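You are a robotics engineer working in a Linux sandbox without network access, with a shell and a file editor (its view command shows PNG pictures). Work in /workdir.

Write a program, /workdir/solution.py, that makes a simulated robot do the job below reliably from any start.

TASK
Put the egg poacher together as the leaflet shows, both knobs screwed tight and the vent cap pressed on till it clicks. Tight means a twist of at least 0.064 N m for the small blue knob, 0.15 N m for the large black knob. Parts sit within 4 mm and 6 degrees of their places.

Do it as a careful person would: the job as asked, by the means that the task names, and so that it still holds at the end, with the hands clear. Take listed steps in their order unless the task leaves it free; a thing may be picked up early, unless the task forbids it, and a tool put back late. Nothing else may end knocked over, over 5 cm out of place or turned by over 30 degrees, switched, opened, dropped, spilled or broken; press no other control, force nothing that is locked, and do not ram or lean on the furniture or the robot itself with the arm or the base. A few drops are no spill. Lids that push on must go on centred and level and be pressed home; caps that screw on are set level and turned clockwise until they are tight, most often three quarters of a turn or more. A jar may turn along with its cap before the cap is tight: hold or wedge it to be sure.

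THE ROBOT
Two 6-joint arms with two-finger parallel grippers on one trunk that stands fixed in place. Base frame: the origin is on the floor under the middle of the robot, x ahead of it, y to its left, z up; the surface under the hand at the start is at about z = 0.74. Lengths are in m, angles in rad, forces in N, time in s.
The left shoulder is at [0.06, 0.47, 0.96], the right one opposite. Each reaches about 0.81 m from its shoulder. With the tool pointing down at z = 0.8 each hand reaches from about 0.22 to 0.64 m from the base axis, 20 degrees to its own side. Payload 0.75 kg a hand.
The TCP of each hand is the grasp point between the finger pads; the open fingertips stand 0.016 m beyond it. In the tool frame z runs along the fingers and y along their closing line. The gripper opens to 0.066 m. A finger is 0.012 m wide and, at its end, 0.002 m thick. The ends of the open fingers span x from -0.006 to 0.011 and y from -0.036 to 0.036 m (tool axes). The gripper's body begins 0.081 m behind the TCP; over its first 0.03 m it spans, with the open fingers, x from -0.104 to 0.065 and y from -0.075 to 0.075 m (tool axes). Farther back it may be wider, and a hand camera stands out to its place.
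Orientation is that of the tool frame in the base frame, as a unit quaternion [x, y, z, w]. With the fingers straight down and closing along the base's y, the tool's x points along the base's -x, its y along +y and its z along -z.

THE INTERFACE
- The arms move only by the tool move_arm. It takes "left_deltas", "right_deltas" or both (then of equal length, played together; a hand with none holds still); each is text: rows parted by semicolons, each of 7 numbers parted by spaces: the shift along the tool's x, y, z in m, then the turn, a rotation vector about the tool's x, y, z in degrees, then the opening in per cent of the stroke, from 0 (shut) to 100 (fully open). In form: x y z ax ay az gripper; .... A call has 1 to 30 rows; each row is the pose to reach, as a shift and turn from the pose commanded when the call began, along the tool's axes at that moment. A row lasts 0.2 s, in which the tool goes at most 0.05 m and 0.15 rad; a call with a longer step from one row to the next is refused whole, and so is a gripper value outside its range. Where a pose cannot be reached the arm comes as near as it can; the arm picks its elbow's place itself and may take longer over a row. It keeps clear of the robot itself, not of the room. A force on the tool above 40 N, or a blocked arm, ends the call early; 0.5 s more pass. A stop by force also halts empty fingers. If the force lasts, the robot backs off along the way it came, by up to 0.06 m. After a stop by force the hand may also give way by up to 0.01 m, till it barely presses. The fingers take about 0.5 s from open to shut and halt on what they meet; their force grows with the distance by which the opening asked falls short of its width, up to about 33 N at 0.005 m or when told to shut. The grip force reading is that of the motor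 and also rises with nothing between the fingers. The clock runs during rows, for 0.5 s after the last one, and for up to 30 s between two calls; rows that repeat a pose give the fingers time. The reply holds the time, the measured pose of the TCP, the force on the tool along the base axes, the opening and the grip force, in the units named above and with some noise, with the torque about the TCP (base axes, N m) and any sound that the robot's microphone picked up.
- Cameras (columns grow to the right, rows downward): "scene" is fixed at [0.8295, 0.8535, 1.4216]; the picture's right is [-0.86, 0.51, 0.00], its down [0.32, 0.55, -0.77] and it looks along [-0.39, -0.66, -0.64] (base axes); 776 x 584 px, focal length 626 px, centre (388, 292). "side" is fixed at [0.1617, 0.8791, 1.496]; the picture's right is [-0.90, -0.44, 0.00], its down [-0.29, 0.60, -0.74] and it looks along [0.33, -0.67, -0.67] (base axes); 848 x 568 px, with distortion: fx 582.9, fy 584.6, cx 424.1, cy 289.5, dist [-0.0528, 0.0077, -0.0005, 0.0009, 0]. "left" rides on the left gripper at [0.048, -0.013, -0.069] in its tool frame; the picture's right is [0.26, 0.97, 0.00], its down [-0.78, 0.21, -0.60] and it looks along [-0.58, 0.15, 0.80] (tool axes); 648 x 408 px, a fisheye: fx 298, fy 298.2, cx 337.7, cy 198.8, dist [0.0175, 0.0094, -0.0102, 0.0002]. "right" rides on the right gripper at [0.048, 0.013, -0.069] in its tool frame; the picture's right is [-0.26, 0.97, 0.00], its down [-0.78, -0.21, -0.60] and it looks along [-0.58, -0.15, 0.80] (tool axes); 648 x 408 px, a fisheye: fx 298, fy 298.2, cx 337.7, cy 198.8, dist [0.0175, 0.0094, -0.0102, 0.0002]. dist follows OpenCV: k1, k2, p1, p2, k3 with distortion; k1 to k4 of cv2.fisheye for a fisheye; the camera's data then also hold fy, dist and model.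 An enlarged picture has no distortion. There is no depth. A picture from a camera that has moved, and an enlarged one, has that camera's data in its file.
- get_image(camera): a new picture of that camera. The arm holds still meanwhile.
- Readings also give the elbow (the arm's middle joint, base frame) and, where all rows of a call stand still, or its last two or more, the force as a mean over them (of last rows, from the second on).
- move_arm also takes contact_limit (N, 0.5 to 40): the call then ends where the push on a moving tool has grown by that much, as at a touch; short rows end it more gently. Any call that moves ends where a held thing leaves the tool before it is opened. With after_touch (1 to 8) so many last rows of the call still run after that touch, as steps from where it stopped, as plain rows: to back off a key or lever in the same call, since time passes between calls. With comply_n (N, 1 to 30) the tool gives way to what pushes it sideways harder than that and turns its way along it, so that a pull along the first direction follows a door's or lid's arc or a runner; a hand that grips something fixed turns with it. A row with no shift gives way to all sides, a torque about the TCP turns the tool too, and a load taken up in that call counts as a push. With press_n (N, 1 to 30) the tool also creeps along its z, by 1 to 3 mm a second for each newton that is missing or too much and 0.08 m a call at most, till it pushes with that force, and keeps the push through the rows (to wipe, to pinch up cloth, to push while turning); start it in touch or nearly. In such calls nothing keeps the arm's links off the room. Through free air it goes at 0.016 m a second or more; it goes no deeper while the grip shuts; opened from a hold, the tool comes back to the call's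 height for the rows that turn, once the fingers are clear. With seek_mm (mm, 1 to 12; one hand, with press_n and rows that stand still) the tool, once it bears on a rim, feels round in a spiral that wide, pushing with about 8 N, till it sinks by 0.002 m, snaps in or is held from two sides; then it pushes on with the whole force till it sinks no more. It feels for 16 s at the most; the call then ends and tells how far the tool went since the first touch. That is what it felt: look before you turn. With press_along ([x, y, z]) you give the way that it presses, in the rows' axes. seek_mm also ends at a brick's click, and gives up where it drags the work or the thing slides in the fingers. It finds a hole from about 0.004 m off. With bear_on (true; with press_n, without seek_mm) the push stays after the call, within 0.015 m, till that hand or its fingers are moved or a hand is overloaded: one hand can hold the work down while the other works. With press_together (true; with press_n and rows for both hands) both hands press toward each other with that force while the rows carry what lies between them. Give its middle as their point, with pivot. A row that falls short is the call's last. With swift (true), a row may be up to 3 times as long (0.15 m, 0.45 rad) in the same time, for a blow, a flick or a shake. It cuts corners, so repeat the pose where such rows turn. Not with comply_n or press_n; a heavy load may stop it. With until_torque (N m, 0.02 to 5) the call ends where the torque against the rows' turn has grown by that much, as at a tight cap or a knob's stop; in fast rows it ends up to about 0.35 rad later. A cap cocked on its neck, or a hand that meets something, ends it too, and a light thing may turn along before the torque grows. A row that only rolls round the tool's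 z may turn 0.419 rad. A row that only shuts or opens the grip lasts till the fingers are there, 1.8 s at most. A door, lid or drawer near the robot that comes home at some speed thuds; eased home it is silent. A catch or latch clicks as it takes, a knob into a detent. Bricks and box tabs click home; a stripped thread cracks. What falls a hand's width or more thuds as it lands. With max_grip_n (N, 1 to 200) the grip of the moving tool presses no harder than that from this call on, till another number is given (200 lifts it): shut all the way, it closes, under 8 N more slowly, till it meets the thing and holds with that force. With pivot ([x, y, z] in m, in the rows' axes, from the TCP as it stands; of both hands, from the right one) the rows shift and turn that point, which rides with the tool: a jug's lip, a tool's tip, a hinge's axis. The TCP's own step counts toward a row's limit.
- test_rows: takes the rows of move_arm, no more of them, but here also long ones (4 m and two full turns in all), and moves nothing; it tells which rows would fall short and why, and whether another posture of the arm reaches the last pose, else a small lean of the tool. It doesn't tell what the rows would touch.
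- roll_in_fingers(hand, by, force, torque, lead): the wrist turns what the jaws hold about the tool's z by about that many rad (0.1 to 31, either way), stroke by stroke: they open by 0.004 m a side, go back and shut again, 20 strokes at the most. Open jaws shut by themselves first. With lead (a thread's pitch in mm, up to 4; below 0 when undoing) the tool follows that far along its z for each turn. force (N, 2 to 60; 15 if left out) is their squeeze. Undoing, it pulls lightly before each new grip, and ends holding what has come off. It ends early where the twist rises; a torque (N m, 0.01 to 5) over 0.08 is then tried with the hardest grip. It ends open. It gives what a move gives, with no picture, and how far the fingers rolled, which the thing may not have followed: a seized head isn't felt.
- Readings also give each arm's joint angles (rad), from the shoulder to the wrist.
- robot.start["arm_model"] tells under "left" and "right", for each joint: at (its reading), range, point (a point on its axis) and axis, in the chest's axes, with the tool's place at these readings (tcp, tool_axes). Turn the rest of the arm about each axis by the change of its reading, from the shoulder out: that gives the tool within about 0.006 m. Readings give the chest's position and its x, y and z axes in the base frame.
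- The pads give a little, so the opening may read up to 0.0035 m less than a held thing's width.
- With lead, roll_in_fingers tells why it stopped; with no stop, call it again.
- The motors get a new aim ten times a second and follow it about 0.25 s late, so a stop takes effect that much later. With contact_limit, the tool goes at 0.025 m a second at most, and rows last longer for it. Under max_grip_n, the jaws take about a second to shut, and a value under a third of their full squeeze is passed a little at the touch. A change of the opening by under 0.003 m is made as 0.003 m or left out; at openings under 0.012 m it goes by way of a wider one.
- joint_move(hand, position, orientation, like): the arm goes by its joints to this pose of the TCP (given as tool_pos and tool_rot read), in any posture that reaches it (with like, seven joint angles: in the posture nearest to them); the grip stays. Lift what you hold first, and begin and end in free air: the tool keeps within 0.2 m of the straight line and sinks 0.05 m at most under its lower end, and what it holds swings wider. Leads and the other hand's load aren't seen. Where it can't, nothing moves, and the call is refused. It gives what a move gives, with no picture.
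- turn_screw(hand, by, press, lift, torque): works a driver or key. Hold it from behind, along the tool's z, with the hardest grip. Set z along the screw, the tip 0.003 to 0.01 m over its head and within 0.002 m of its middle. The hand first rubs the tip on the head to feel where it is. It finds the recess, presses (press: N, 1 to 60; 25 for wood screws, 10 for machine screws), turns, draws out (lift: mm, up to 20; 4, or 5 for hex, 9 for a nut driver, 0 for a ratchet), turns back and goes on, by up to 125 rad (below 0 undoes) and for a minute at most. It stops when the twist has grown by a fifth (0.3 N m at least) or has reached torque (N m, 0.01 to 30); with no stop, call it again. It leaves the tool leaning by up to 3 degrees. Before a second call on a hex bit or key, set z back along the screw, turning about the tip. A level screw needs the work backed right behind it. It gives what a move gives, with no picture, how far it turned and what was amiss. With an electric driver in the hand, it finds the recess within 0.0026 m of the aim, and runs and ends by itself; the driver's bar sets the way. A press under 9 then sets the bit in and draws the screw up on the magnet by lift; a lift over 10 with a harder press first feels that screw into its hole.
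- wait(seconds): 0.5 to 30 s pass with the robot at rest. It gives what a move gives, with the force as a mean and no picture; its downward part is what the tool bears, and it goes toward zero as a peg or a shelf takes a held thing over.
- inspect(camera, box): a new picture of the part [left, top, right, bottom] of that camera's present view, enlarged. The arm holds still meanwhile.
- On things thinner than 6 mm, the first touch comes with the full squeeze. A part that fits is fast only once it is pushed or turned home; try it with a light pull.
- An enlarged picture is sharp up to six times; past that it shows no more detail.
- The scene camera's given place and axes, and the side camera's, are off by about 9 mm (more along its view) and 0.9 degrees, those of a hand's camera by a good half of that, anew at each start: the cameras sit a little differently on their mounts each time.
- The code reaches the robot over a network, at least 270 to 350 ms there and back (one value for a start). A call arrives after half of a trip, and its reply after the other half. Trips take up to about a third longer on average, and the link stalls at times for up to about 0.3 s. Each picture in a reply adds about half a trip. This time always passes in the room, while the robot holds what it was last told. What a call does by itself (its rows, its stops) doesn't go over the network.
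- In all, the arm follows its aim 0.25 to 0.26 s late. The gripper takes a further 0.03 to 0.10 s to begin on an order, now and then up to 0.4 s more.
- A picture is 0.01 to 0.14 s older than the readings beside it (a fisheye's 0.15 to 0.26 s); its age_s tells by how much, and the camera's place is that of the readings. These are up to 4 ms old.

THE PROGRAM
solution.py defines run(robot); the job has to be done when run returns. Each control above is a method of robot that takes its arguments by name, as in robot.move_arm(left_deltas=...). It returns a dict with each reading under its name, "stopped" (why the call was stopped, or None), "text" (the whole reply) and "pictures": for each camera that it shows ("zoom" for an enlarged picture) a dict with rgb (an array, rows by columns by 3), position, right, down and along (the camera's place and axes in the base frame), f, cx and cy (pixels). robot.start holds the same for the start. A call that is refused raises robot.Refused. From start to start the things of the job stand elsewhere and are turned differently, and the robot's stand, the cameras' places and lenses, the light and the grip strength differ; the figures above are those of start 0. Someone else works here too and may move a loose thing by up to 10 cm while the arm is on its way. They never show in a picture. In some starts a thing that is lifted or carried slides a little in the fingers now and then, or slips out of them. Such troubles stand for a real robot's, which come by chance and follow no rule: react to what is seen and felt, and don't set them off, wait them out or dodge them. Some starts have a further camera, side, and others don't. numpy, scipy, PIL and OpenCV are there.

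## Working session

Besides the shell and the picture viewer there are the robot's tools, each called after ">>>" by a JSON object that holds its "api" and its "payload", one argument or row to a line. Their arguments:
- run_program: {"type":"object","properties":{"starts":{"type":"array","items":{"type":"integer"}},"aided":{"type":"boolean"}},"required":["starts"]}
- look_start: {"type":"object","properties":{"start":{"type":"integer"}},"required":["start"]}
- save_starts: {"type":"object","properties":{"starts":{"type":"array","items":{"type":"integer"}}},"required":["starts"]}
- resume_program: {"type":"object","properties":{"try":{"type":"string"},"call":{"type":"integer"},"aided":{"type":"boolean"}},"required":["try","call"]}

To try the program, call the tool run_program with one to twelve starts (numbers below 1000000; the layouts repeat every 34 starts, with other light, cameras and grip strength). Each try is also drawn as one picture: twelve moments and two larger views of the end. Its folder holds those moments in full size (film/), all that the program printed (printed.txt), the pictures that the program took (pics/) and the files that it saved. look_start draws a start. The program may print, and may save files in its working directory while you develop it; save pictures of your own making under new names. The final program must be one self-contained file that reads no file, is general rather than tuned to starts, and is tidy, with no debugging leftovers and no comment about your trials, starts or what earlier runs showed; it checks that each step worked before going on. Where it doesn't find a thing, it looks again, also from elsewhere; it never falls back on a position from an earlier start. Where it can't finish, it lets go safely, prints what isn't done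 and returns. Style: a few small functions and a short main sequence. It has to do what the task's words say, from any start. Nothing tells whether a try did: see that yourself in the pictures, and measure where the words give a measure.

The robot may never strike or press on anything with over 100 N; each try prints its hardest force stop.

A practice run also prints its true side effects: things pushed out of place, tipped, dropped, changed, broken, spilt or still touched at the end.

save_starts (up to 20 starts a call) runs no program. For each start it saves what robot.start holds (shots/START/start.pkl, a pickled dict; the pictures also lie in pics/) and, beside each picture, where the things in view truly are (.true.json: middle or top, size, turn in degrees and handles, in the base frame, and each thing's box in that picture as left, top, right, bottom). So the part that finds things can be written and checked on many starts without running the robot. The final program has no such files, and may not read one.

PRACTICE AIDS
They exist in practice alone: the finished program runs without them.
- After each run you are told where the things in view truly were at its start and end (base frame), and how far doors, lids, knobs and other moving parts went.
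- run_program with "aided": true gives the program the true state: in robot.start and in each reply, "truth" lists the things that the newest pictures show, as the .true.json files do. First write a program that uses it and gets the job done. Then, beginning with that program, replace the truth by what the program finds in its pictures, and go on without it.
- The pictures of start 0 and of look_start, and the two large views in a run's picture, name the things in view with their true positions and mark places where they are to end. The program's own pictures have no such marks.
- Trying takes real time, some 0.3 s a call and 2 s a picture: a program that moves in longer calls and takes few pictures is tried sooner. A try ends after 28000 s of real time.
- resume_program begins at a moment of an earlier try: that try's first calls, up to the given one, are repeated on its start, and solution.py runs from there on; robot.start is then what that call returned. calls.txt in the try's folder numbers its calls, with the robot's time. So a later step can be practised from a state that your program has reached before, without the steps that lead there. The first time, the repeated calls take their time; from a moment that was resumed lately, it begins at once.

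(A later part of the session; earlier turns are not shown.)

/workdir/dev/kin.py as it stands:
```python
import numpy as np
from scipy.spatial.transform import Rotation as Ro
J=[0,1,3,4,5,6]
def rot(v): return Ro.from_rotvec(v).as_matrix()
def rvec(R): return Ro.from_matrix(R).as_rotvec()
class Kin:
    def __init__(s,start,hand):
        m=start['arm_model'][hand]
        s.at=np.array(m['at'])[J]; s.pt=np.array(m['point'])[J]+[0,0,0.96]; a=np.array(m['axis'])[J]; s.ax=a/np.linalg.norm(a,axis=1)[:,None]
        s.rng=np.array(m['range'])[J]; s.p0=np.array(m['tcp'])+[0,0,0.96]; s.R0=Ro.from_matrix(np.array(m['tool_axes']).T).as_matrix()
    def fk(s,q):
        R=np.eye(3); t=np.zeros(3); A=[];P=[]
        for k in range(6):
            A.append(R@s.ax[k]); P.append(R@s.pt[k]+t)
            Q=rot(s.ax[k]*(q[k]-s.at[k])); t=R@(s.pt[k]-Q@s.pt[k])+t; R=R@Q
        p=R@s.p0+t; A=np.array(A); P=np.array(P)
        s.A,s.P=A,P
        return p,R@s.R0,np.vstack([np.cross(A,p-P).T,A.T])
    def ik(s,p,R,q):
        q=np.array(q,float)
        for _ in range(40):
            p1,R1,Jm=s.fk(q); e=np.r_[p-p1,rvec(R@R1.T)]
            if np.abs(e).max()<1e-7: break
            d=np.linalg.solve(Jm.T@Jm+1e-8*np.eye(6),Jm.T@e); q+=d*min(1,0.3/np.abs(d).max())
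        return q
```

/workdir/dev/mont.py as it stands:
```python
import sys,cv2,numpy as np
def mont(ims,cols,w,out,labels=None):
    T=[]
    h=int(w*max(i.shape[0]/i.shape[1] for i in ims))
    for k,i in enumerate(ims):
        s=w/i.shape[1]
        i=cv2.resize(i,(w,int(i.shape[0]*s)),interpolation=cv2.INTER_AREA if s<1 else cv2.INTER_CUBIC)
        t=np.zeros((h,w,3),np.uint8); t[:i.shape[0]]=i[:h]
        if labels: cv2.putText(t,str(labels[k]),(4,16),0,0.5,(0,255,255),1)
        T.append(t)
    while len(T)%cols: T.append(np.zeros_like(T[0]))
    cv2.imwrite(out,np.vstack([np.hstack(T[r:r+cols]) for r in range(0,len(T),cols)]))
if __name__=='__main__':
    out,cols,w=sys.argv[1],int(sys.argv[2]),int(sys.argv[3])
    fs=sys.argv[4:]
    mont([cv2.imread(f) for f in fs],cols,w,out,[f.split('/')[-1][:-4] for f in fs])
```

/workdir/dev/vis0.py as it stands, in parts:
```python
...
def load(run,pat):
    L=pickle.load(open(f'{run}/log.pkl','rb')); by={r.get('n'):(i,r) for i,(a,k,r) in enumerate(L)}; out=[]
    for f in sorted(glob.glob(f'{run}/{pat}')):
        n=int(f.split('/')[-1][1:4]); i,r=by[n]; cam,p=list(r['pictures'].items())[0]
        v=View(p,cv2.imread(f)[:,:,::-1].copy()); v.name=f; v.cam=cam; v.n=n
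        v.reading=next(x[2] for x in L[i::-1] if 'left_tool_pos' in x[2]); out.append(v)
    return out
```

View /tmp/lay.png

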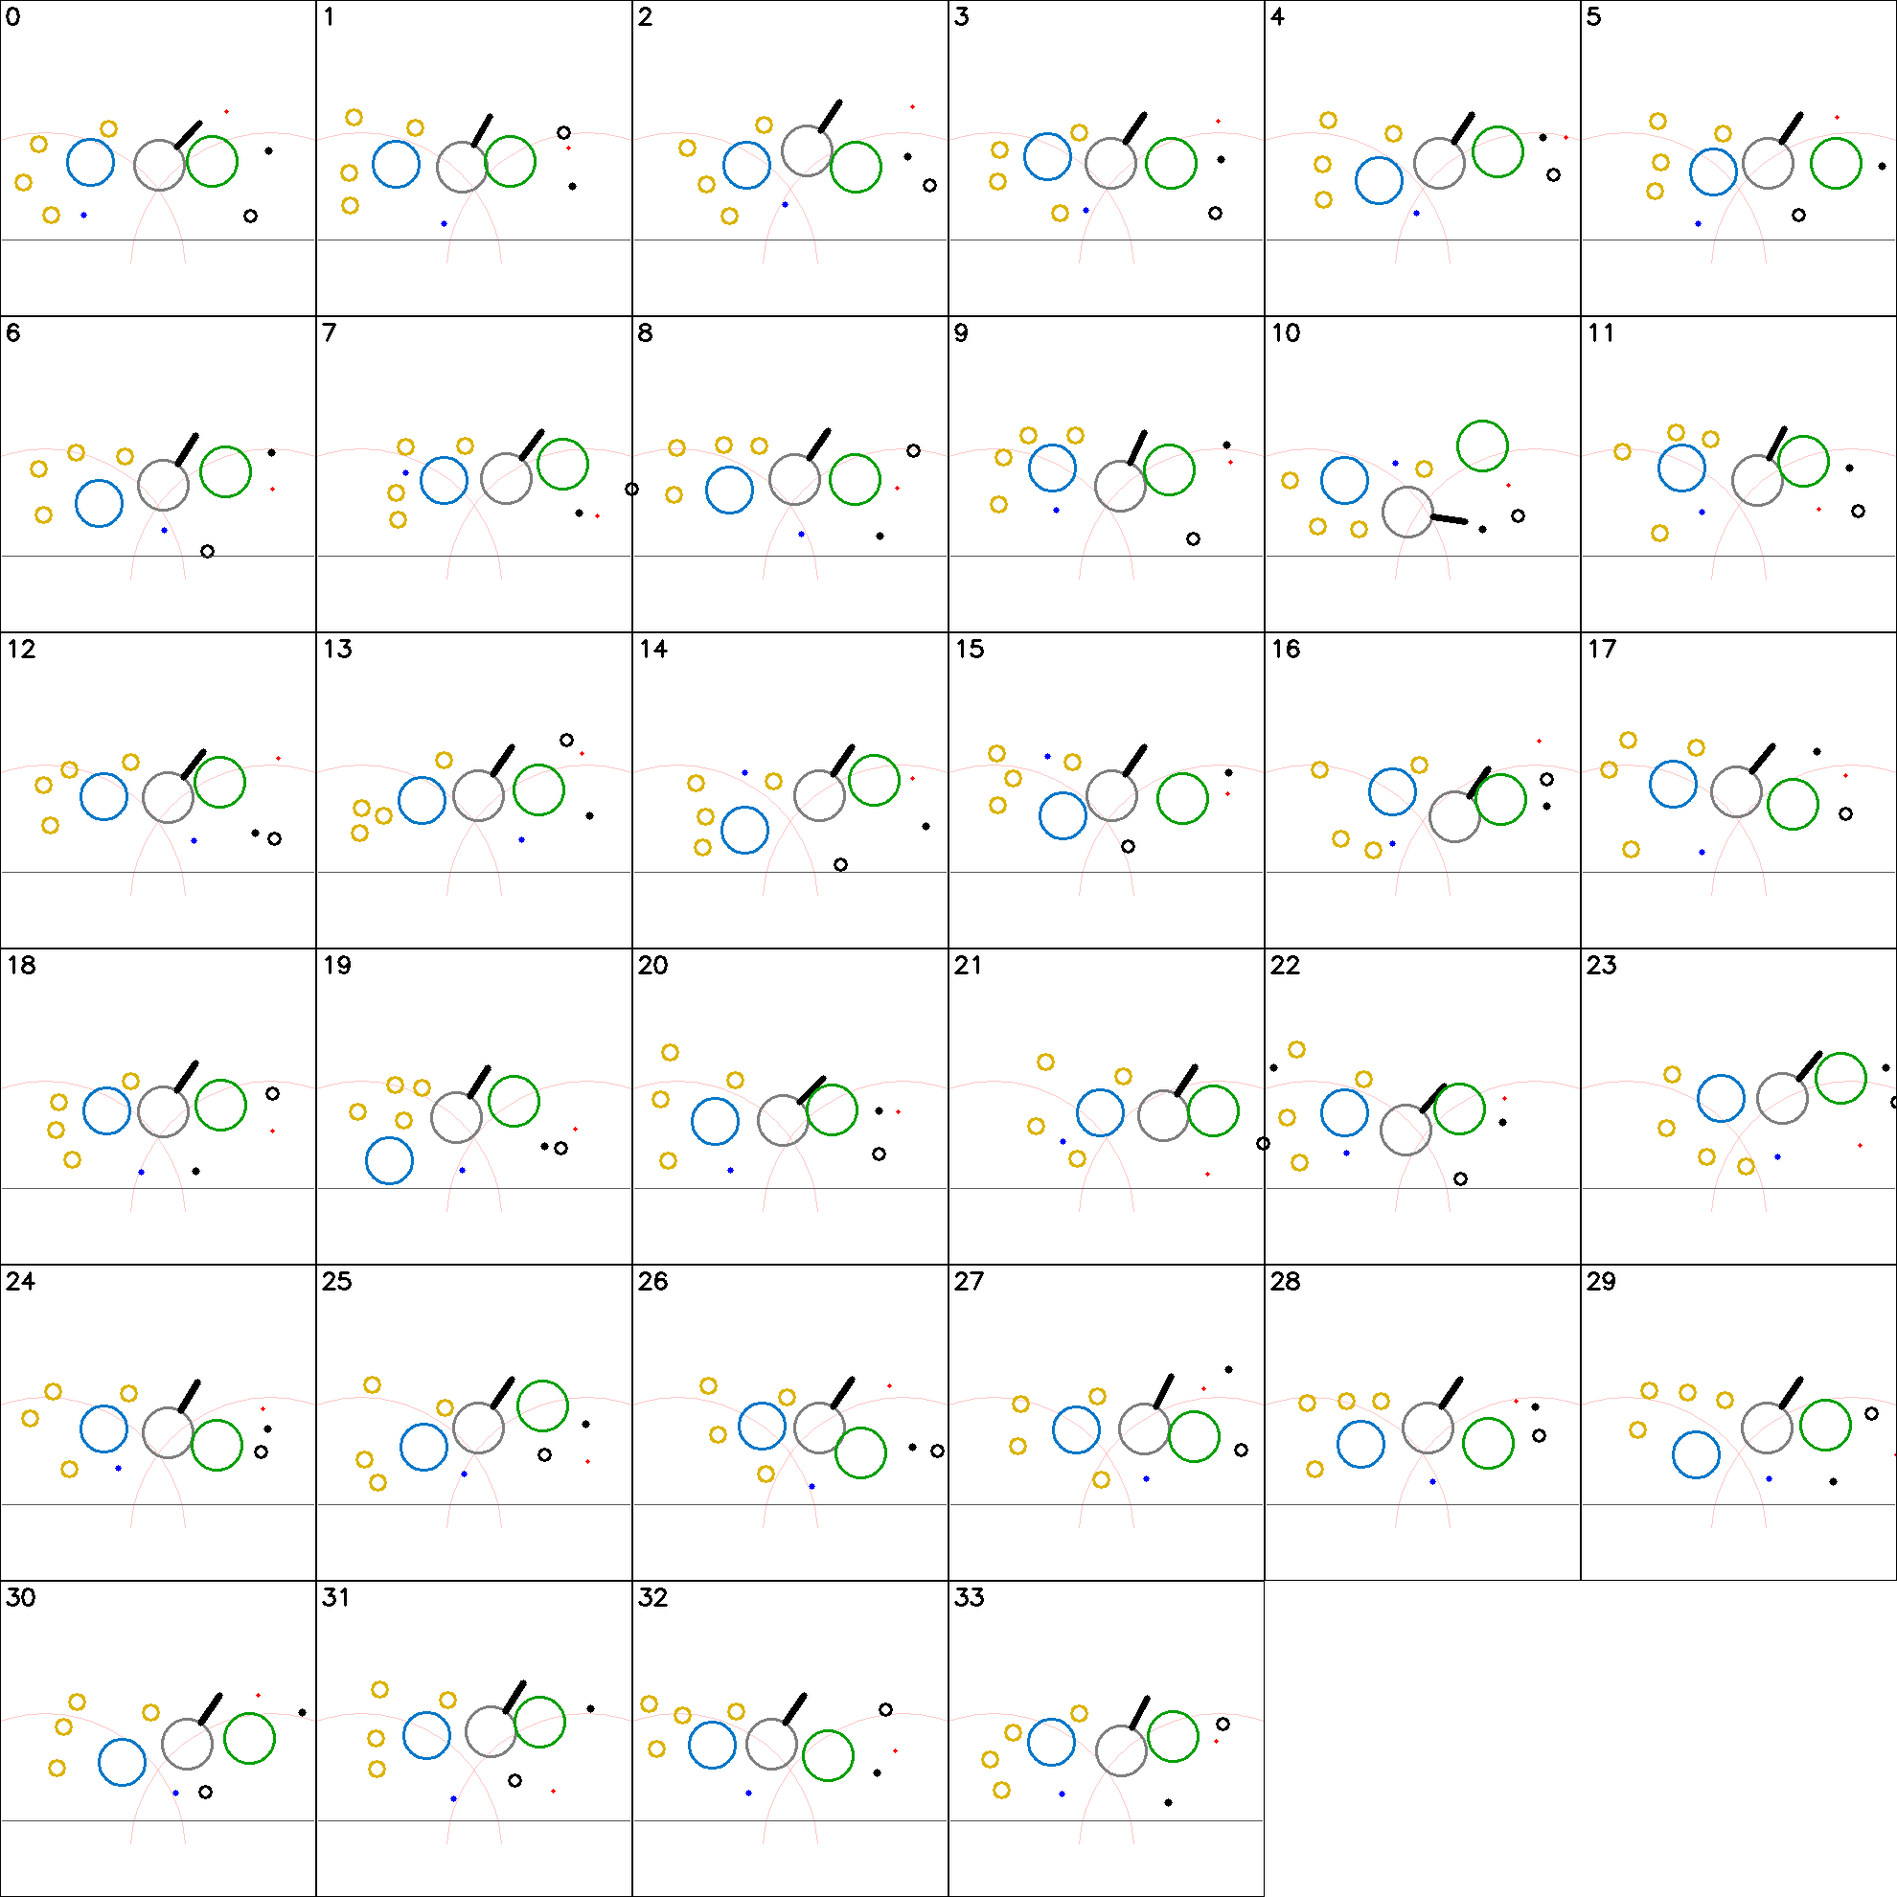

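View /tmp/leaf.png

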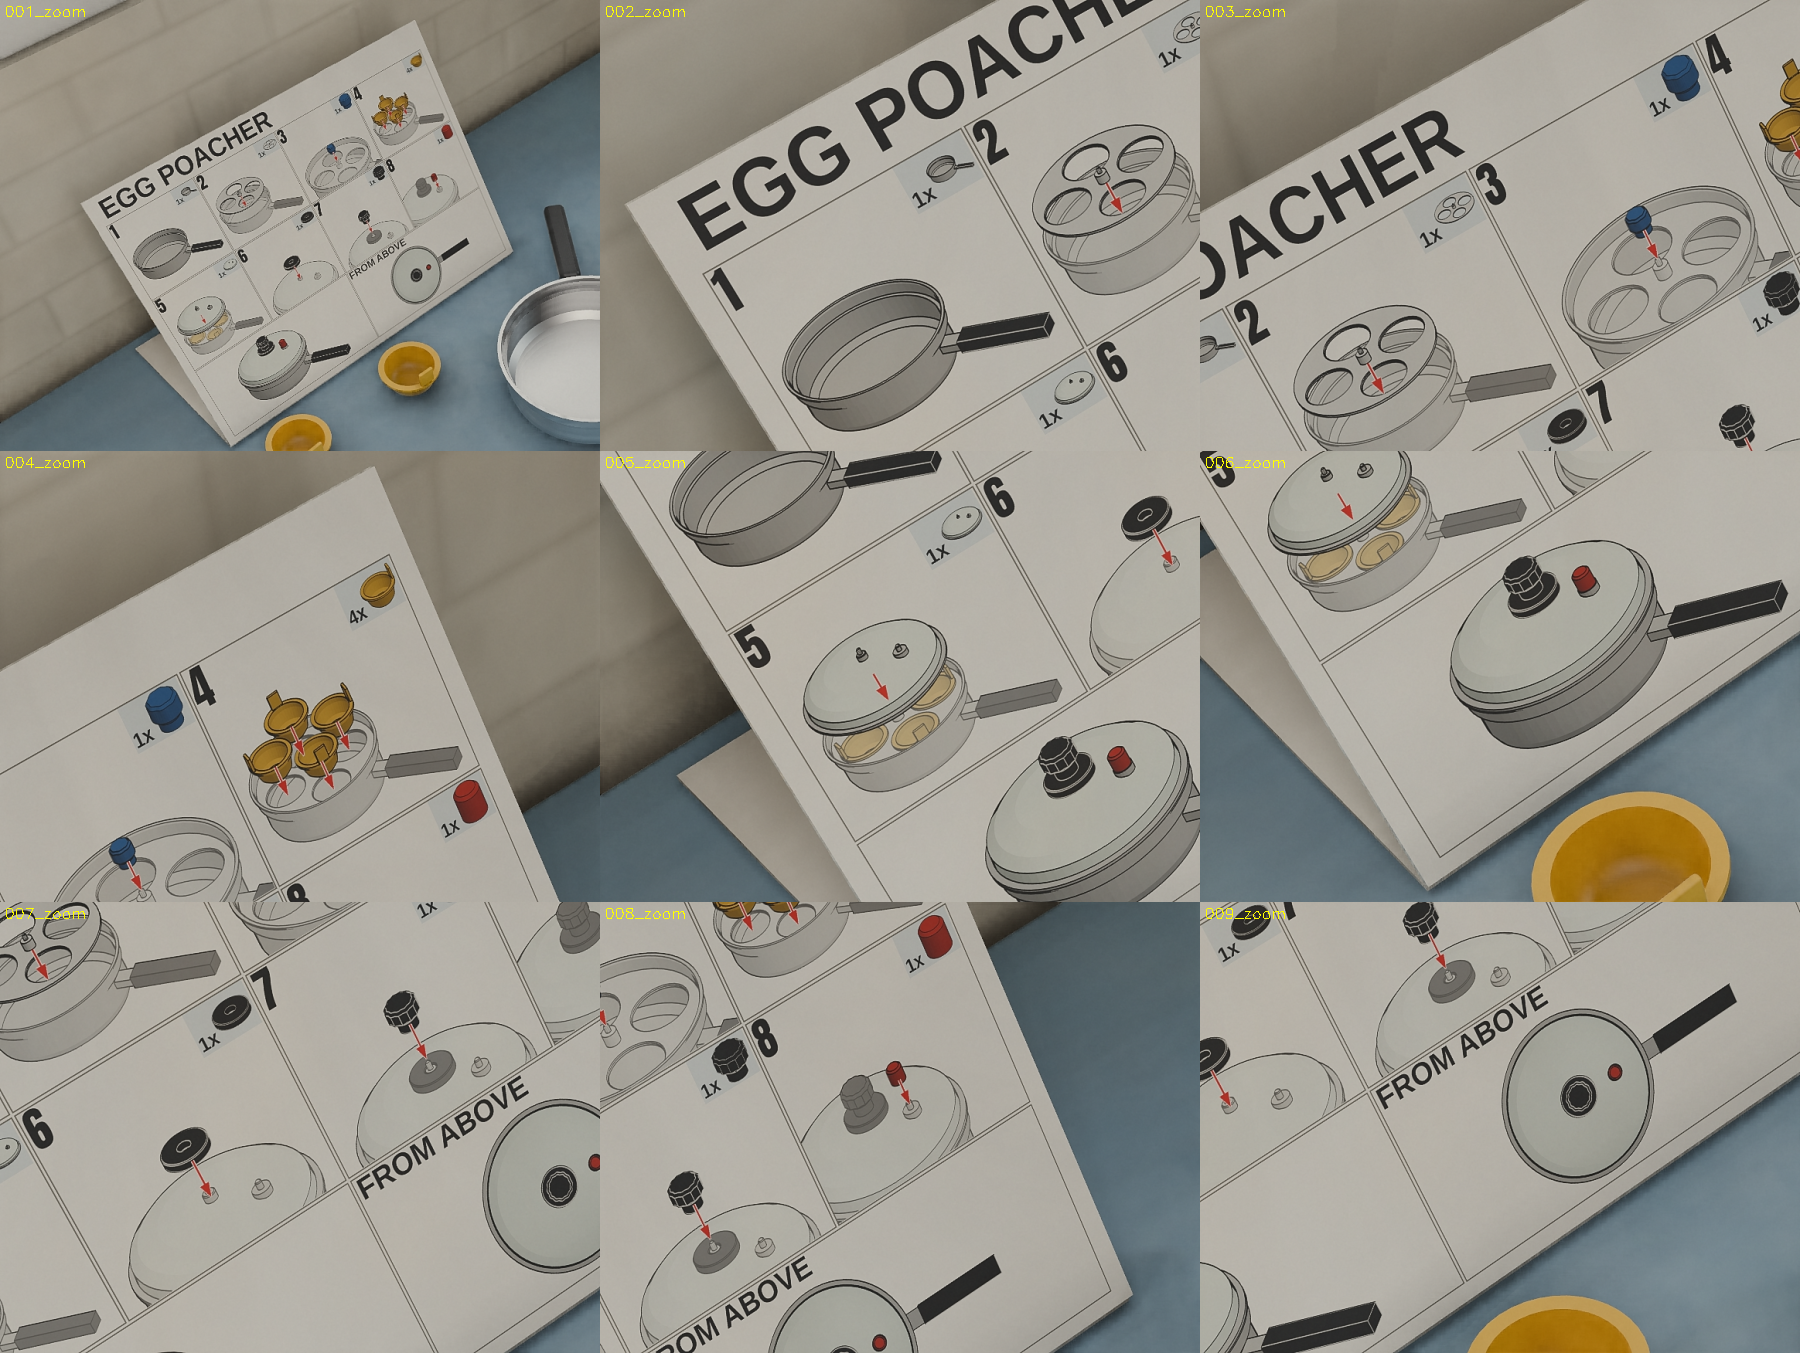

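```bash
cd /workdir; cat > /tmp/k.py <<'E'
import sys; sys.path.insert(0,'dev')
import pickle, numpy as np
from kin import *
np.set_printoptions(precision=3,suppress=True,linewidth=200)
for run in ('005_start0','006_start8','006_start13','006_start24','006_start2'):
    L=pickle.load(open(f'runs/{run}/log.pkl','rb')); S=L[0][2]
    for h in ('left',):
        K=Kin(S,h); E=[];T=[];Q=[]
        for i,(a,k,r) in enumerate(L):
            if a=='note' and k.get('hand')==h and 'qc' in k:
                rr=L[i-1][2]
                if 'reach' in rr['text']: continue
                p,R,Jm=K.fk(k['qr']); F=rr.get(h+'_mean force',rr[h+'_force'])
                T.append(Jm.T@np.r_[rr[h+'_force'],rr[h+'_ft_torque']]); E.append(k['qc']-k['qr']); Q.append(k['qr'])
        if not E: continue
        E=np.array(E);T=np.array(T)
        print(run,len(E))
        for j in range(6):
            A=np.c_[E[:,j],np.ones(len(E))]; x=np.linalg.lstsq(A,T[:,j],rcond=None)[0]
            print('  j',j+1,'k,off',x,'res',np.std(A@x-T[:,j]).round(3),'e range mrad',np.percentile(E[:,j],[5,95])*1000,'tau',np.percentile(T[:,j],[5,95]))
L=pickle.load(open(f'runs/006_start8/log.pkl','rb'))
print(L[3][2]['text'] if 'text' in L[3][2] else '')
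for a,k,r in L:
    if a=='move_arm': print(r['text']); break
K=Kin(L[0][2],'left')
for i,(a,k,r) in enumerate(L):
    if a=='note' and k.get('hand')=='left' and 'qc' in k:
        rr=L[i-1][2]; print(rr['n'],k['qr'],(k['qc']-k['qr'])*1000,rr['left_force'],rr['left_ft_torque'])
E
python3 /tmp/k.py
```

```text
006_start8 42
  j 1 k,off [-98.095   0.17 ] res 0.372 e range mrad [-2.321  7.537] tau [-0.654  0.696]
  j 2 k,off [-70.093  -2.161] res 1.676 e range mrad [-60.56   0.77] tau [-4.792  2.148]
  j 3 k,off [-141.376   -1.137] res 1.849 e range mrad [-14.986   4.832] tau [-2.983  2.762]
  j 4 k,off [-11.344   0.227] res 0.158 e range mrad [12.142 26.814] tau [-0.217  0.25 ]
  j 5 k,off [-65.293   0.035] res 1.05 e range mrad [-7.064 13.229] tau [-1.739  1.755]
  j 6 k,off [-1.653 -0.004] res 0.036 e range mrad [-11.512   1.585] tau [-0.048  0.076]
006_start13 40
  j 1 k,off [-31.022   0.095] res 0.219 e range mrad [-1.916  5.63 ] tau [-0.365  0.336]
  j 2 k,off [-61.424  -0.112] res 0.701 e range mrad [-25.803  14.822] tau [-1.291  1.914]
  j 3 k,off [-184.977   -0.206] res 1.018 e range mrad [-10.146   8.91 ] tau [-2.419  2.055]
  j 4 k,off [-6.256 -0.107] res 0.127 e range mrad [-25.301  -8.946] tau [-0.21   0.208]
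  j 5 k,off [-81.219  -0.109] res 0.655 e range mrad [-7.14   6.855] tau [-1.231  0.767]
  j 6 k,off [-3.192  0.038] res 0.039 e range mrad [ 2.955 20.078] tau [-0.063  0.081]
006_start24 42
  j 1 k,off [-27.286   0.032] res 0.23 e range mrad [-2.499  7.642] tau [-0.501  0.388]
  j 2 k,off [-54.401  -0.861] res 0.707 e range mrad [-45.103  -0.755] tau [-1.412  1.901]
  j 3 k,off [-169.625   -0.672] res 0.698 e range mrad [-14.127   8.344] tau [-2.059  2.935]
  j 4 k,off [-14.339   0.324] res 0.117 e range mrad [14.618 28.767] tau [-0.259  0.194]
  j 5 k,off [-9.075  0.076] res 0.801 e range mrad [-4.789  7.811] tau [-1.075  1.743]
  j 6 k,off [-2.449 -0.03 ] res 0.042 e range mrad [-17.903  -4.349] tau [-0.074  0.068]
006_start2 42
  j 1 k,off [-21.868  -0.072] res 0.255 e range mrad [-3.63   4.311] tau [-0.539  0.25 ]
  j 2 k,off [-65.371  -0.034] res 0.927 e range mrad [-28.681  14.583] tau [-1.536  2.303]
  j 3 k,off [-177.246    0.237] res 1.2 e range mrad [-9.254 11.771] tau [-2.175  2.98 ]
  j 4 k,off [-4.818 -0.02 ] res 0.111 e range mrad [-13.436   6.339] tau [-0.249  0.14 ]
  j 5 k,off [-51.823  -0.073] res 0.912 e range mrad [-9.108  5.186] tau [-1.387  1.985]
  j 6 k,off [-2.23   0.002] res 0.028 e range mrad [-6.115  6.809] tau [-0.042  0.048]
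time_s: 5.2
left_tool_pos: [0.2506, 0.6027, 1.0006]
left_tool_rot: [0.002, 1.0, -0.003, -0.003]
left_force: [4.6, 4.4, 2.2]
left_ft_torque: [-0.07, 0.15, 0.0]
left_opening: 0.066
left_grip_force: 0.0
left_joint angles: [-0.607, -0.394, 0.0, 2.164, 0.0, 1.381, -0.613]
left_elbow: [0.0111, 0.436, 1.26]
right_tool_pos: [0.2504, -0.5995, 0.9967]
right_tool_rot: [0.0, 1.0, 0.013, -0.004]
right_force: [4.4, -2.7, 2.3]
right_ft_torque: [0.05, 0.17, 0.02]
right_opening: 0.066
right_grip_force: 0.0
right_joint angles: [-0.611, -0.389, 0.0, 2.173, 0.016, 1.379, -0.614]
right_elbow: [0.0121, -0.4358, 1.2599]
left joints allow a turn about the tool's z of: [2.443, -3.665]
chest position: [0.0, 0.0002, 0.9601]
chest axes: [[1.0, 0.0, 0.0], [0.0, 1.0, 0.0], [0.0, 0.0, 1.0]]
time_s: 3.2
left_tool_pos: [0.3326, 0.7113, 1.0541]
left_tool_rot: [0.0, 1.0, -0.012, -0.013]
left_force: [-0.7, 0.2, -0.1]
left_ft_torque: [0.0, -0.01, 0.02]
left_opening: 0.066
left_grip_force: 0.1
left_joint angles: [-0.724, 0.04, 0.0, 1.543, 0.0, 1.595, -0.724]
left_elbow: [0.1131, 0.5169, 1.2569]
right_tool_pos: [0.2516, -0.599, 0.997]
right_tool_rot: [0.0, 1.0, 0.013, -0.005]
right_force: [4.2, -2.7, 1.3]
right_ft_torque: [0.09, 0.18, 0.01]
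right_opening: 0.066
right_grip_force: 0.1
right_joint angles: [-0.606, -0.386, 0.0, 2.169, 0.014, 1.381, -0.609]
right_elbow: [0.0132, -0.4368, 1.26]
right joints allow a turn about the tool's z of: [3.665, -2.443]
chest position: [0.0, 0.0002, 0.9601]
chest axes: [[1.0, 0.0, 0.0], [0.0, 1.0, 0.0], [0.0, 0.0, 1.0]]
2 [-0.609 -0.393  2.164  0.001  1.38  -0.614] [  9.397 -12.461  11.851  -1.488  -7.741  13.691] [4.6, 4.4, 2.2] [-0.07, 0.15, 0.0]
19 [ 0.541  0.281  1.641 -0.017  1.235  0.546] [-2.059  1.203 -6.594 17.797 -9.411 -8.067] [-6.4, 4.1, 0.2] [0.03, 0.17, 0.03]
21 [ 0.475  0.487  1.637 -0.018  1.022 -0.219] [-0.664 -3.472  5.598 18.318 -6.163 -6.063] [0.1, -0.5, 3.9] [0.14, 0.22, -0.03]
23 [ 0.443  0.543  1.55  -0.019  1.057 -1.643] [ -1.704  -0.693 -11.917  18.      3.909 -10.647] [-7.8, 3.3, 0.4] [0.02, -0.09, -0.04]
25 [ 0.547  0.528  1.524 -0.019  1.135  1.597] [  1.305 -35.544 -10.093  19.709   0.61   -2.978] [-2.1, 1.0, -4.5] [-0.11, -0.22, -0.04]
27 [ 0.484  0.611  1.566 -0.018  0.967  0.491] [-0.245 -0.273  4.893 18.448 -5.884 -8.74 ] [2.0, -1.2, 2.7] [0.12, 0.22, -0.01]
29 [-0.077  0.32   1.92  -0.018  0.922 -0.941] [ -4.029 -23.976  -1.766  16.995   5.748 -13.485] [8.9, 0.2, -2.3] [0.02, 0.15, -0.05]
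31 [ 1.198  0.756  1.121 -0.016  1.283  0.85 ] [  5.424 -11.229 -23.451  16.601  16.254   3.168] [-4.4, 9.9, 0.3] [-0.16, -0.11, 0.01]
33 [ 1.149  0.968  0.953 -0.015  1.247  0.803] [  1.263 -16.342  -8.8    16.038  -0.824  -3.417] [-5.4, 9.9, 1.9] [0.25, 0.06, 0.02]
35 [ 1.148  0.974  0.951 -0.017  1.245  0.803] [  3.231 -15.622  -3.525  21.25    5.527   0.599] [-1.1, 3.4, 2.4] [-0.01, -0.01, -0.03]
36 [ 1.149  0.981  0.951 -0.014  1.251  0.813] [  4.19  -17.054   0.456  22.195   3.004  -4.786] [-1.7, 4.1, 0.4] [-0.17, -0.07, -0.04]
37 [ 1.149  0.983  0.962 -0.008  1.252  0.815] [  5.817 -12.844  -5.942  20.278   5.9    -3.006] [0.3, -2.5, 2.0] [0.01, 0.0, -0.01]
38 [ 1.151  0.99   0.965 -0.005  1.26   0.816] [  5.006 -14.147  -4.924  21.804   1.818  -0.153] [-3.0, 7.2, 1.2] [-0.17, -0.11, -0.01]
39 [1.151 0.995 0.963 0.002 1.267 0.82 ] [  6.259 -13.027   1.256  19.107  -0.3    -0.376] [1.6, -1.7, 0.6] [0.07, 0.01, -0.05]
40 [1.155 0.999 0.968 0.001 1.268 0.823] [  4.304 -11.48   -0.538  23.32    2.224   0.427] [-0.8, 1.7, 1.3] [-0.2, -0.13, -0.05]
41 [1.154 1.    0.971 0.004 1.269 0.832] [ 6.216 -5.973  1.299 24.488  5.051 -4.392] [2.1, -1.7, 7.4] [-0.35, -0.04, -0.01]
42 [1.154 0.999 0.972 0.005 1.268 0.839] [ 7.57   0.825  3.684 28.152  9.934 -6.665] [7.4, -9.9, 8.6] [-0.22, 0.07, 0.1]
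44 [1.154 1.    0.971 0.006 1.27  0.839] [  6.54   -5.978   1.228  22.343   4.094 -11.557] [1.9, -2.2, 5.7] [-0.4, -0.06, 0.09]
45 [1.155 1.    0.971 0.003 1.271 0.837] [  4.126 -11.603  -3.209  21.36   -0.507 -13.24 ] [-0.1, 1.3, 3.8] [-0.04, 0.1, 0.09]
46 [1.155 1.001 0.969 0.003 1.272 0.829] [  2.504 -18.519  -5.346  17.764  -5.404  -9.595] [-2.7, 8.1, 1.2] [-0.11, -0.04, 0.01]
47 [ 1.155  1.     0.968 -0.     1.267  0.824] [  0.891 -24.002  -8.126  17.03   -4.568  -8.573] [-1.3, 3.7, 1.3] [0.2, 0.13, 0.04]
48 [ 1.155  1.001  0.963 -0.007  1.265  0.819] [ -0.648 -30.621  -6.878  19.244  -7.069  -6.84 ] [-4.5, 6.6, 1.3] [0.15, 0.09, 0.06]
49 [ 1.155  1.     0.967 -0.007  1.247  0.813] [ -1.797 -35.95  -15.015  15.589   6.863  -4.757] [3.6, -9.6, -1.4] [0.15, 0.13, 0.05]
50 [ 1.152  0.999  0.966 -0.008  1.244  0.81 ] [ -0.396 -41.393 -17.704  12.976   6.556  -6.35 ] [1.8, -5.0, -2.2] [0.17, 0.12, 0.05]
51 [ 1.15   1.001  0.957 -0.011  1.247  0.803] [  0.332 -48.733 -13.058  11.658  -0.849  -2.753] [0.5, -1.1, -2.9] [0.2, 0.14, 0.02]
52 [ 1.149  0.999  0.954 -0.02   1.238  0.803] [ -0.148 -53.328 -14.43   16.49    3.944  -6.878] [3.5, -6.7, -2.9] [0.19, 0.15, 0.04]
53 [ 1.148  0.999  0.945 -0.028  1.238  0.797] [ -1.41  -58.684  -9.129  20.763   0.135  -5.531] [-0.5, 0.8, -3.6] [-0.05, 0.03, 0.03]
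54 [ 1.146  0.992  0.941 -0.029  1.236  0.793] [ -0.731 -57.644  -9.165  17.853  -2.019  -5.632] [0.5, -4.1, -4.1] [0.22, 0.1, 0.01]
55 [ 1.145  0.989  0.936 -0.034  1.234  0.794] [ -0.989 -60.64   -8.106  19.032  -3.483  -9.705] [2.0, -6.1, -3.4] [0.21, 0.15, -0.01]
56 [ 1.144  0.983  0.93  -0.036  1.23   0.785] [ -1.848 -60.86   -5.893  16.513  -3.767  -5.553] [-1.3, 1.8, -3.6] [-0.27, -0.05, 0.01]
57 [ 1.141  0.974  0.93  -0.036  1.222  0.782] [ -0.017 -57.992  -9.682  12.718   0.468  -6.271] [-1.9, 1.6, -3.3] [-0.02, 0.02, 0.0]
58 [ 1.142  0.971  0.92  -0.045  1.225  0.779] [ -2.335 -61.183  -4.501  17.816  -6.972  -7.535] [-1.3, 0.9, -3.0] [-0.08, 0.03, 0.02]
59 [ 1.14   0.963  0.922 -0.052  1.22   0.778] [ -2.437 -59.041  -9.684  20.504  -6.08  -10.309] [0.2, -3.6, -3.5] [0.13, 0.14, 0.03]
61 [ 1.14   0.961  0.921 -0.048  1.218  0.782] [  1.163 -45.373  -1.158  24.969   4.583  -6.462] [2.6, -6.2, -2.9] [-0.11, -0.12, -0.02]
62 [ 1.143  0.96   0.935 -0.04   1.219  0.793] [  0.819 -31.655  -7.239  24.753  11.736  -9.547] [3.9, -6.9, -0.3] [-0.16, -0.06, -0.02]
63 [ 1.143  0.961  0.943 -0.029  1.229  0.794] [  3.736 -20.972  -6.684  21.258   8.905  -2.085] [2.5, -4.3, 0.5] [-0.11, -0.11, -0.03]
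64 [ 1.147  0.961  0.953 -0.026  1.233  0.807] [ 3.173 -8.645 -9.516 26.503 13.307 -7.02 ] [1.2, -1.7, 0.9] [-0.15, -0.16, -0.06]
65 [ 1.15   0.974  0.958 -0.018  1.243  0.816] [  2.6   -10.43   -6.246  26.83   10.817  -7.991] [0.6, -1.1, 1.6] [-0.15, -0.1, -0.03]
66 [ 1.151  0.99   0.963 -0.003  1.256  0.817] [  5.255 -14.466  -2.889  20.012   6.191  -1.271] [-0.1, 1.2, 1.4] [-0.19, -0.14, 0.02]
67 [1.152 0.997 0.976 0.004 1.259 0.824] [ 6.894 -9.308 -8.339 21.055 11.252 -0.457] [0.8, -0.7, 6.2] [-0.19, 0.0, -0.02]
68 [1.152 0.998 0.975 0.005 1.262 0.842] [  9.73    1.895   1.091  27.547  15.857 -10.212] [5.3, -4.1, 9.6] [-0.48, -0.12, 0.08]
70 [ 0.083 -0.297  2.276 -0.012  1.174  0.081] [  0.388 -19.134   0.072  12.112   8.112   1.636] [5.9, -1.2, 1.4] [-0.02, 0.14, 0.03]
```

```bash
cd /workdir; python3 dev/mont.py /tmp/a.png 3 648 runs/006_start8/i0{20,26,34,69,72,76,78,80,82}.png runs/006_start24/i0{72,76,80}.png 2>&1 || ls runs/006_start24
```

```text
(no output)
```

```bash
cd /workdir; cat > /tmp/k.py <<'E'
import sys; sys.path.insert(0,'dev')
import pickle, numpy as np
from kin import *
np.set_printoptions(precision=1,suppress=True,linewidth=200)
L=pickle.load(open(f'runs/006_start8/log.pkl','rb'))
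K=Kin(L[0][2],'left')
Rr=[r for a,k,r in L if a=='move_arm' and 3<r['n']<68]
for key in('right_joint angles','right_tool_pos','right_tool_rot','right_force','right_ft_torque'):
    A=np.array([r[key] for r in Rr]); print(key,'sd x1000',A.std(0)*1000, 'drift',(A[-10:].mean(0)-A[:10].mean(0))*1000)
for i,(a,k,r) in enumerate(L):
    if a=='note' and k.get('hand')=='left' and 'qc' in k:
        rr=L[i-1][2]; q=np.array(rr['left_joint angles'])[J]; p,R,Jm=K.fk(q)
        if 33<=rr['n']<=68: print(rr['n'],'q',(q-[1.15,1,.96,0,1.25,.8])*1000,'lead',(k['qc']-q)*1000,'dp',(p-rr['left_tool_pos'])*1000,'tau',Jm.T@np.r_[rr['left_force'],rr['left_ft_torque']])
for run in ('006_start8','006_start13','006_start24','006_start2'):
    L=pickle.load(open(f'runs/{run}/log.pkl','rb')); S=L[0][2]
    h='left'; K=Kin(S,h); E=[];T=[]
    for i,(a,k,r) in enumerate(L):
        if a=='note' and k.get('hand')==h and 'qc' in k:
            rr=L[i-1][2]; q=np.array(rr['left_joint angles'])[J]
            if 'reach' in rr['text'] or rr['n']<33 or rr['n']>68: continue
            p,R,Jm=K.fk(q); T.append(Jm.T@np.r_[rr[h+'_force'],rr[h+'_ft_torque']]); E.append(k['qc']-q)
    E=np.array(E);T=np.array(T)
    print(run,[ (np.round(np.polyfit(E[:,j],T[:,j],1)[0],1),np.round(np.corrcoef(E[:,j],T[:,j])[0,1],2)) for j in range(6)])
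E
python3 /tmp/k.py | sed 's/np.float64//g'
```

```text
right_joint angles sd x1000 [0.  2.2 0.  0.  0.  0.5 0. ] drift [ 0.  -4.8  0.   0.   0.  -0.6  0. ]
right_tool_pos sd x1000 [0.1 0.1 0.6] drift [-0.1  0.1  1.3]
right_tool_rot sd x1000 [0.  0.  0.7 1.3] drift [ 0.   0.  -1.4  2.7]
right_force sd x1000 [818.8 517.6 472.2] drift [-1090.   570.    20.]
right_ft_torque sd x1000 [22.8 27.  23.4] drift [  0. -40.  10.]
33 q [ -2. -31.  -7. -16.  -4.   3.] lead [  1.9 -17.   -9.1  16.7   0.3  -3.2] dp [ 0.4  0.2 -0.5] tau [0.4 1.2 3.1 0.1 2.5 0. ]
35 q [ -2. -26.  -9. -17.  -4.   3.] lead [  3.4 -16.   -3.1  21.7   4.3   0.8] dp [ 0.1  0.3 -0.1] tau [-0.2 -0.7  0.4 -0.1  0.7 -0. ]
36 q [ -2. -19.  -9. -14.   3.  13.] lead [  4.9 -17.    0.9  22.7   1.3  -5.2] dp [0.4 0.4 0.2] tau [-0.   0.4  1.1 -0.   0.7 -0. ]
37 q [ -2. -17.   3.  -7.   1.  13.] lead [  6.4 -13.   -7.1  19.7   7.3  -1.2] dp [ 0.1  0.2 -0.4] tau [ 0.4 -1.6 -1.3  0.1 -0.4 -0. ]
38 q [ 0. -9.  3. -5. 12. 17.] lead [  5.9 -15.   -3.1  21.7   0.3  -1.2] dp [0.5 0.1 0. ] tau [-0.1  0.7  1.9 -0.1  1.4 -0. ]
39 q [ 2. -7.  7.  2. 14. 20.] lead [  5.4 -11.   -3.1  18.7   2.3  -0.2] dp [-0.7  0.2 -0.1] tau [-0.4 -0.7 -0.8 -0.2 -0.4 -0. ]
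40 q [ 4.  0.  9.  3. 17. 24.] lead [  4.9 -12.   -1.1  21.7   3.3  -0.2] dp [-0.   0.1 -0.5] tau [ 0.1 -0.6  0.  -0.   0.2 -0. ]
41 q [ 4.  0. 10.  3. 19. 33.] lead [ 6.4 -6.   1.9 25.7  5.3 -5.2] dp [ 0.4 -0.1  0.1] tau [-0.7 -4.8 -3.  -0.1 -0.7 -0. ]
42 q [ 4.  0. 10.  5. 19. 40.] lead [ 7.9 -0.   5.9 27.7  9.3 -8.2] dp [ 0.2 -0.3  0.1] tau [-1.6 -7.3 -6.2 -0.3 -2.4  0.1]
44 q [ 4.  0. 12.  7. 19. 40.] lead [  6.4  -6.   -0.1  21.7   5.3 -12.2] dp [-0.3  0.1 -0.4] tau [-0.6 -4.  -2.7 -0.  -0.8  0.1]
45 q [ 5.  0. 10.  3. 21. 38.] lead [  3.9 -12.   -2.1  21.7  -0.7 -14.2] dp [ 0.  -0.2  0.1] tau [-0.3 -1.8 -0.6  0.1  0.3  0.1]
46 q [ 5.  0. 10.  3. 21. 29.] lead [  2.4 -18.   -6.1  17.7  -4.7  -9.2] dp [-0.1 -0.   0.1] tau [-0.4  1.   2.3 -0.1  1.6  0. ]
47 q [ 5.  0.  7.  0. 17. 24.] lead [  0.9 -24.   -7.1  16.7  -4.7  -8.2] dp [ 0.1 -0.3  0.3] tau [-0.2  0.3  1.1 -0.   1.   0. ]
48 q [ 5.  0.  3. -5. 15. 20.] lead [ -0.6 -30.   -7.1  17.7  -6.7  -8.2] dp [-0.2 -0.2  0.3] tau [0.7 1.  2.3 0.3 1.8 0.1]
49 q [ 4.  0.  7. -7.  0. 13.] lead [ -1.1 -36.  -15.1  15.7   4.3  -5.2] dp [ 0.1  0.7 -0. ] tau [ 0.3 -1.1 -2.7  0.2 -1.9  0. ]
50 q [ 2.  0.  3. -7. -4. 10.] lead [ -0.6 -42.  -15.1  11.7   4.3  -6.2] dp [-0.2 -0.3  0.4] tau [ 0.2  0.3 -0.9  0.1 -0.9  0. ]
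51 q [  0.   0.   0. -12.  -6.   3.] lead [ -0.1 -48.  -16.1  12.7   2.3  -3.2] dp [-0.1  0.2 -0.5] tau [-0.   1.6  0.6  0.1 -0.   0. ]
52 q [ -2.  -2.  -5. -19. -13.   3.] lead [  0.4 -52.  -15.1  15.7   5.3  -7.2] dp [ 0.3 -0.2  0.5] tau [-0.3  0.3 -1.3 -0.  -1.3  0. ]
53 q [ -2.  -2. -14. -28. -13.  -2.] lead [ -1.1 -58.  -10.1  20.7   1.3  -6.2] dp [0.2 0.  0.1] tau [0.  2.2 1.2 0.1 0.1 0. ]
54 q [ -3.  -9. -19. -28. -13.  -6.] lead [ -1.6 -57.   -9.1  16.7  -2.7  -6.2] dp [-0.6 -0.3  0.4] tau [ 0.7  1.8  0.2  0.2 -0.6  0. ]
55 q [ -5. -12. -23. -35. -16.  -6.] lead [ -1.1 -60.   -9.1  19.7  -3.7 -10.2] dp [-0.   0.2  0.1] tau [ 0.4  1.  -0.7  0.2 -1.  -0. ]
56 q [ -5. -17. -30. -37. -21. -15.] lead [ -2.6 -61.   -6.1  17.7  -2.7  -5.2] dp [-0.1 -0.2 -0.1] tau [0.2 2.2 1.4 0.2 0.2 0. ]
57 q [ -9. -24. -33. -38. -25. -16.] lead [ -0.1 -60.   -7.1  14.7  -2.7  -8.2] dp [ 0.2  0.4 -0.4] tau [0.6 2.3 1.6 0.3 0.4 0. ]
58 q [ -9. -30. -37. -45. -27. -22.] lead [ -1.6 -60.   -7.1  17.7  -4.7  -6.2] dp [ 0.3  0.3 -0.1] tau [0.4 1.9 1.2 0.2 0.2 0. ]
59 q [-10. -38. -37. -51. -30. -23.] lead [ -2.1 -58.  -11.1  19.7  -5.7  -9.2] dp [-0.   0.2  0.2] tau [ 0.8  1.6  0.2  0.3 -0.5  0. ]
61 q [-10. -40. -37. -47. -34. -16.] lead [  0.9 -44.   -3.1  23.7   6.3  -8.2] dp [-0.4 -0.2  0.2] tau [ 0.2  0.4 -1.3 -0.  -1.5 -0. ]
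62 q [ -7. -40. -26. -40. -30.  -6.] lead [  0.9 -32.   -6.1  24.7  10.3 -10.2] dp [0.  0.  0.1] tau [-0.3 -1.4 -2.4 -0.1 -1.7 -0. ]
63 q [ -7. -40. -16. -28. -21.  -6.] lead [  3.9 -20.   -8.1  20.7   9.3  -2.2] dp [-0.1  0.2  0.1] tau [-0.2 -1.3 -1.8 -0.2 -1.1 -0. ]
64 q [ -3. -38.  -7. -26. -16.   6.] lead [  2.9 -10.   -9.1  26.7  12.3  -6.2] dp [-0.2  0.3 -0.7] tau [-0.2 -1.1 -1.1 -0.2 -0.6 -0.1]
65 q [  0. -26.   0. -17.  -7.  15.] lead [  2.9 -10.   -8.1  25.7  11.3  -7.2] dp [-0.2  0.4 -0.3] tau [-0.  -1.3 -1.  -0.1 -0.4 -0. ]
66 q [  0. -10.   5.  -2.   5.  15.] lead [  5.9 -14.   -5.1  18.7   7.3   0.8] dp [-0.1  0.4 -0.4] tau [-0.2 -0.8 -0.2 -0.1  0.   0. ]
67 q [ 2. -3. 17.  3. 10. 26.] lead [ 6.9 -9.  -9.1 21.7 10.3 -2.2] dp [-0.   0.4 -0. ] tau [-0.2 -3.7 -2.1 -0.  -0.3 -0. ]
68 q [ 2. -3. 17.  7. 10. 41.] lead [ 9.9  3.  -1.1 25.7 18.3 -9.2] dp [-0.2 -0.1 -0. ] tau [-1.8 -6.9 -4.8 -0.5 -1.5  0.1]
006_start8 [((-123.5), (-0.74)), ((-87.9), (-0.75)), ((-124.4), (-0.31)), ((-29.2), (-0.63)), ((-106.6), (-0.58)), ((-5.5), (-0.54))]
006_start13 [((-16.5), (-0.19)), ((-71.2), (-0.92)), ((-184.6), (-0.87)), ((-14.7), (-0.43)), ((-78.5), (-0.71)), ((-4.5), (-0.42))]
006_start24 [((-50.8), (-0.48)), ((-66.6), (-0.92)), ((-150.5), (-0.82)), ((-29.4), (-0.76)), ((-53.1), (-0.41)), ((-2.6), (-0.17))]
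006_start2 [((-55.3), (-0.39)), ((-77.0), (-0.87)), ((-154.3), (-0.66)), ((-17.9), (-0.41)), ((-92.6), (-0.52)), ((-5.6), (-0.56))]
```

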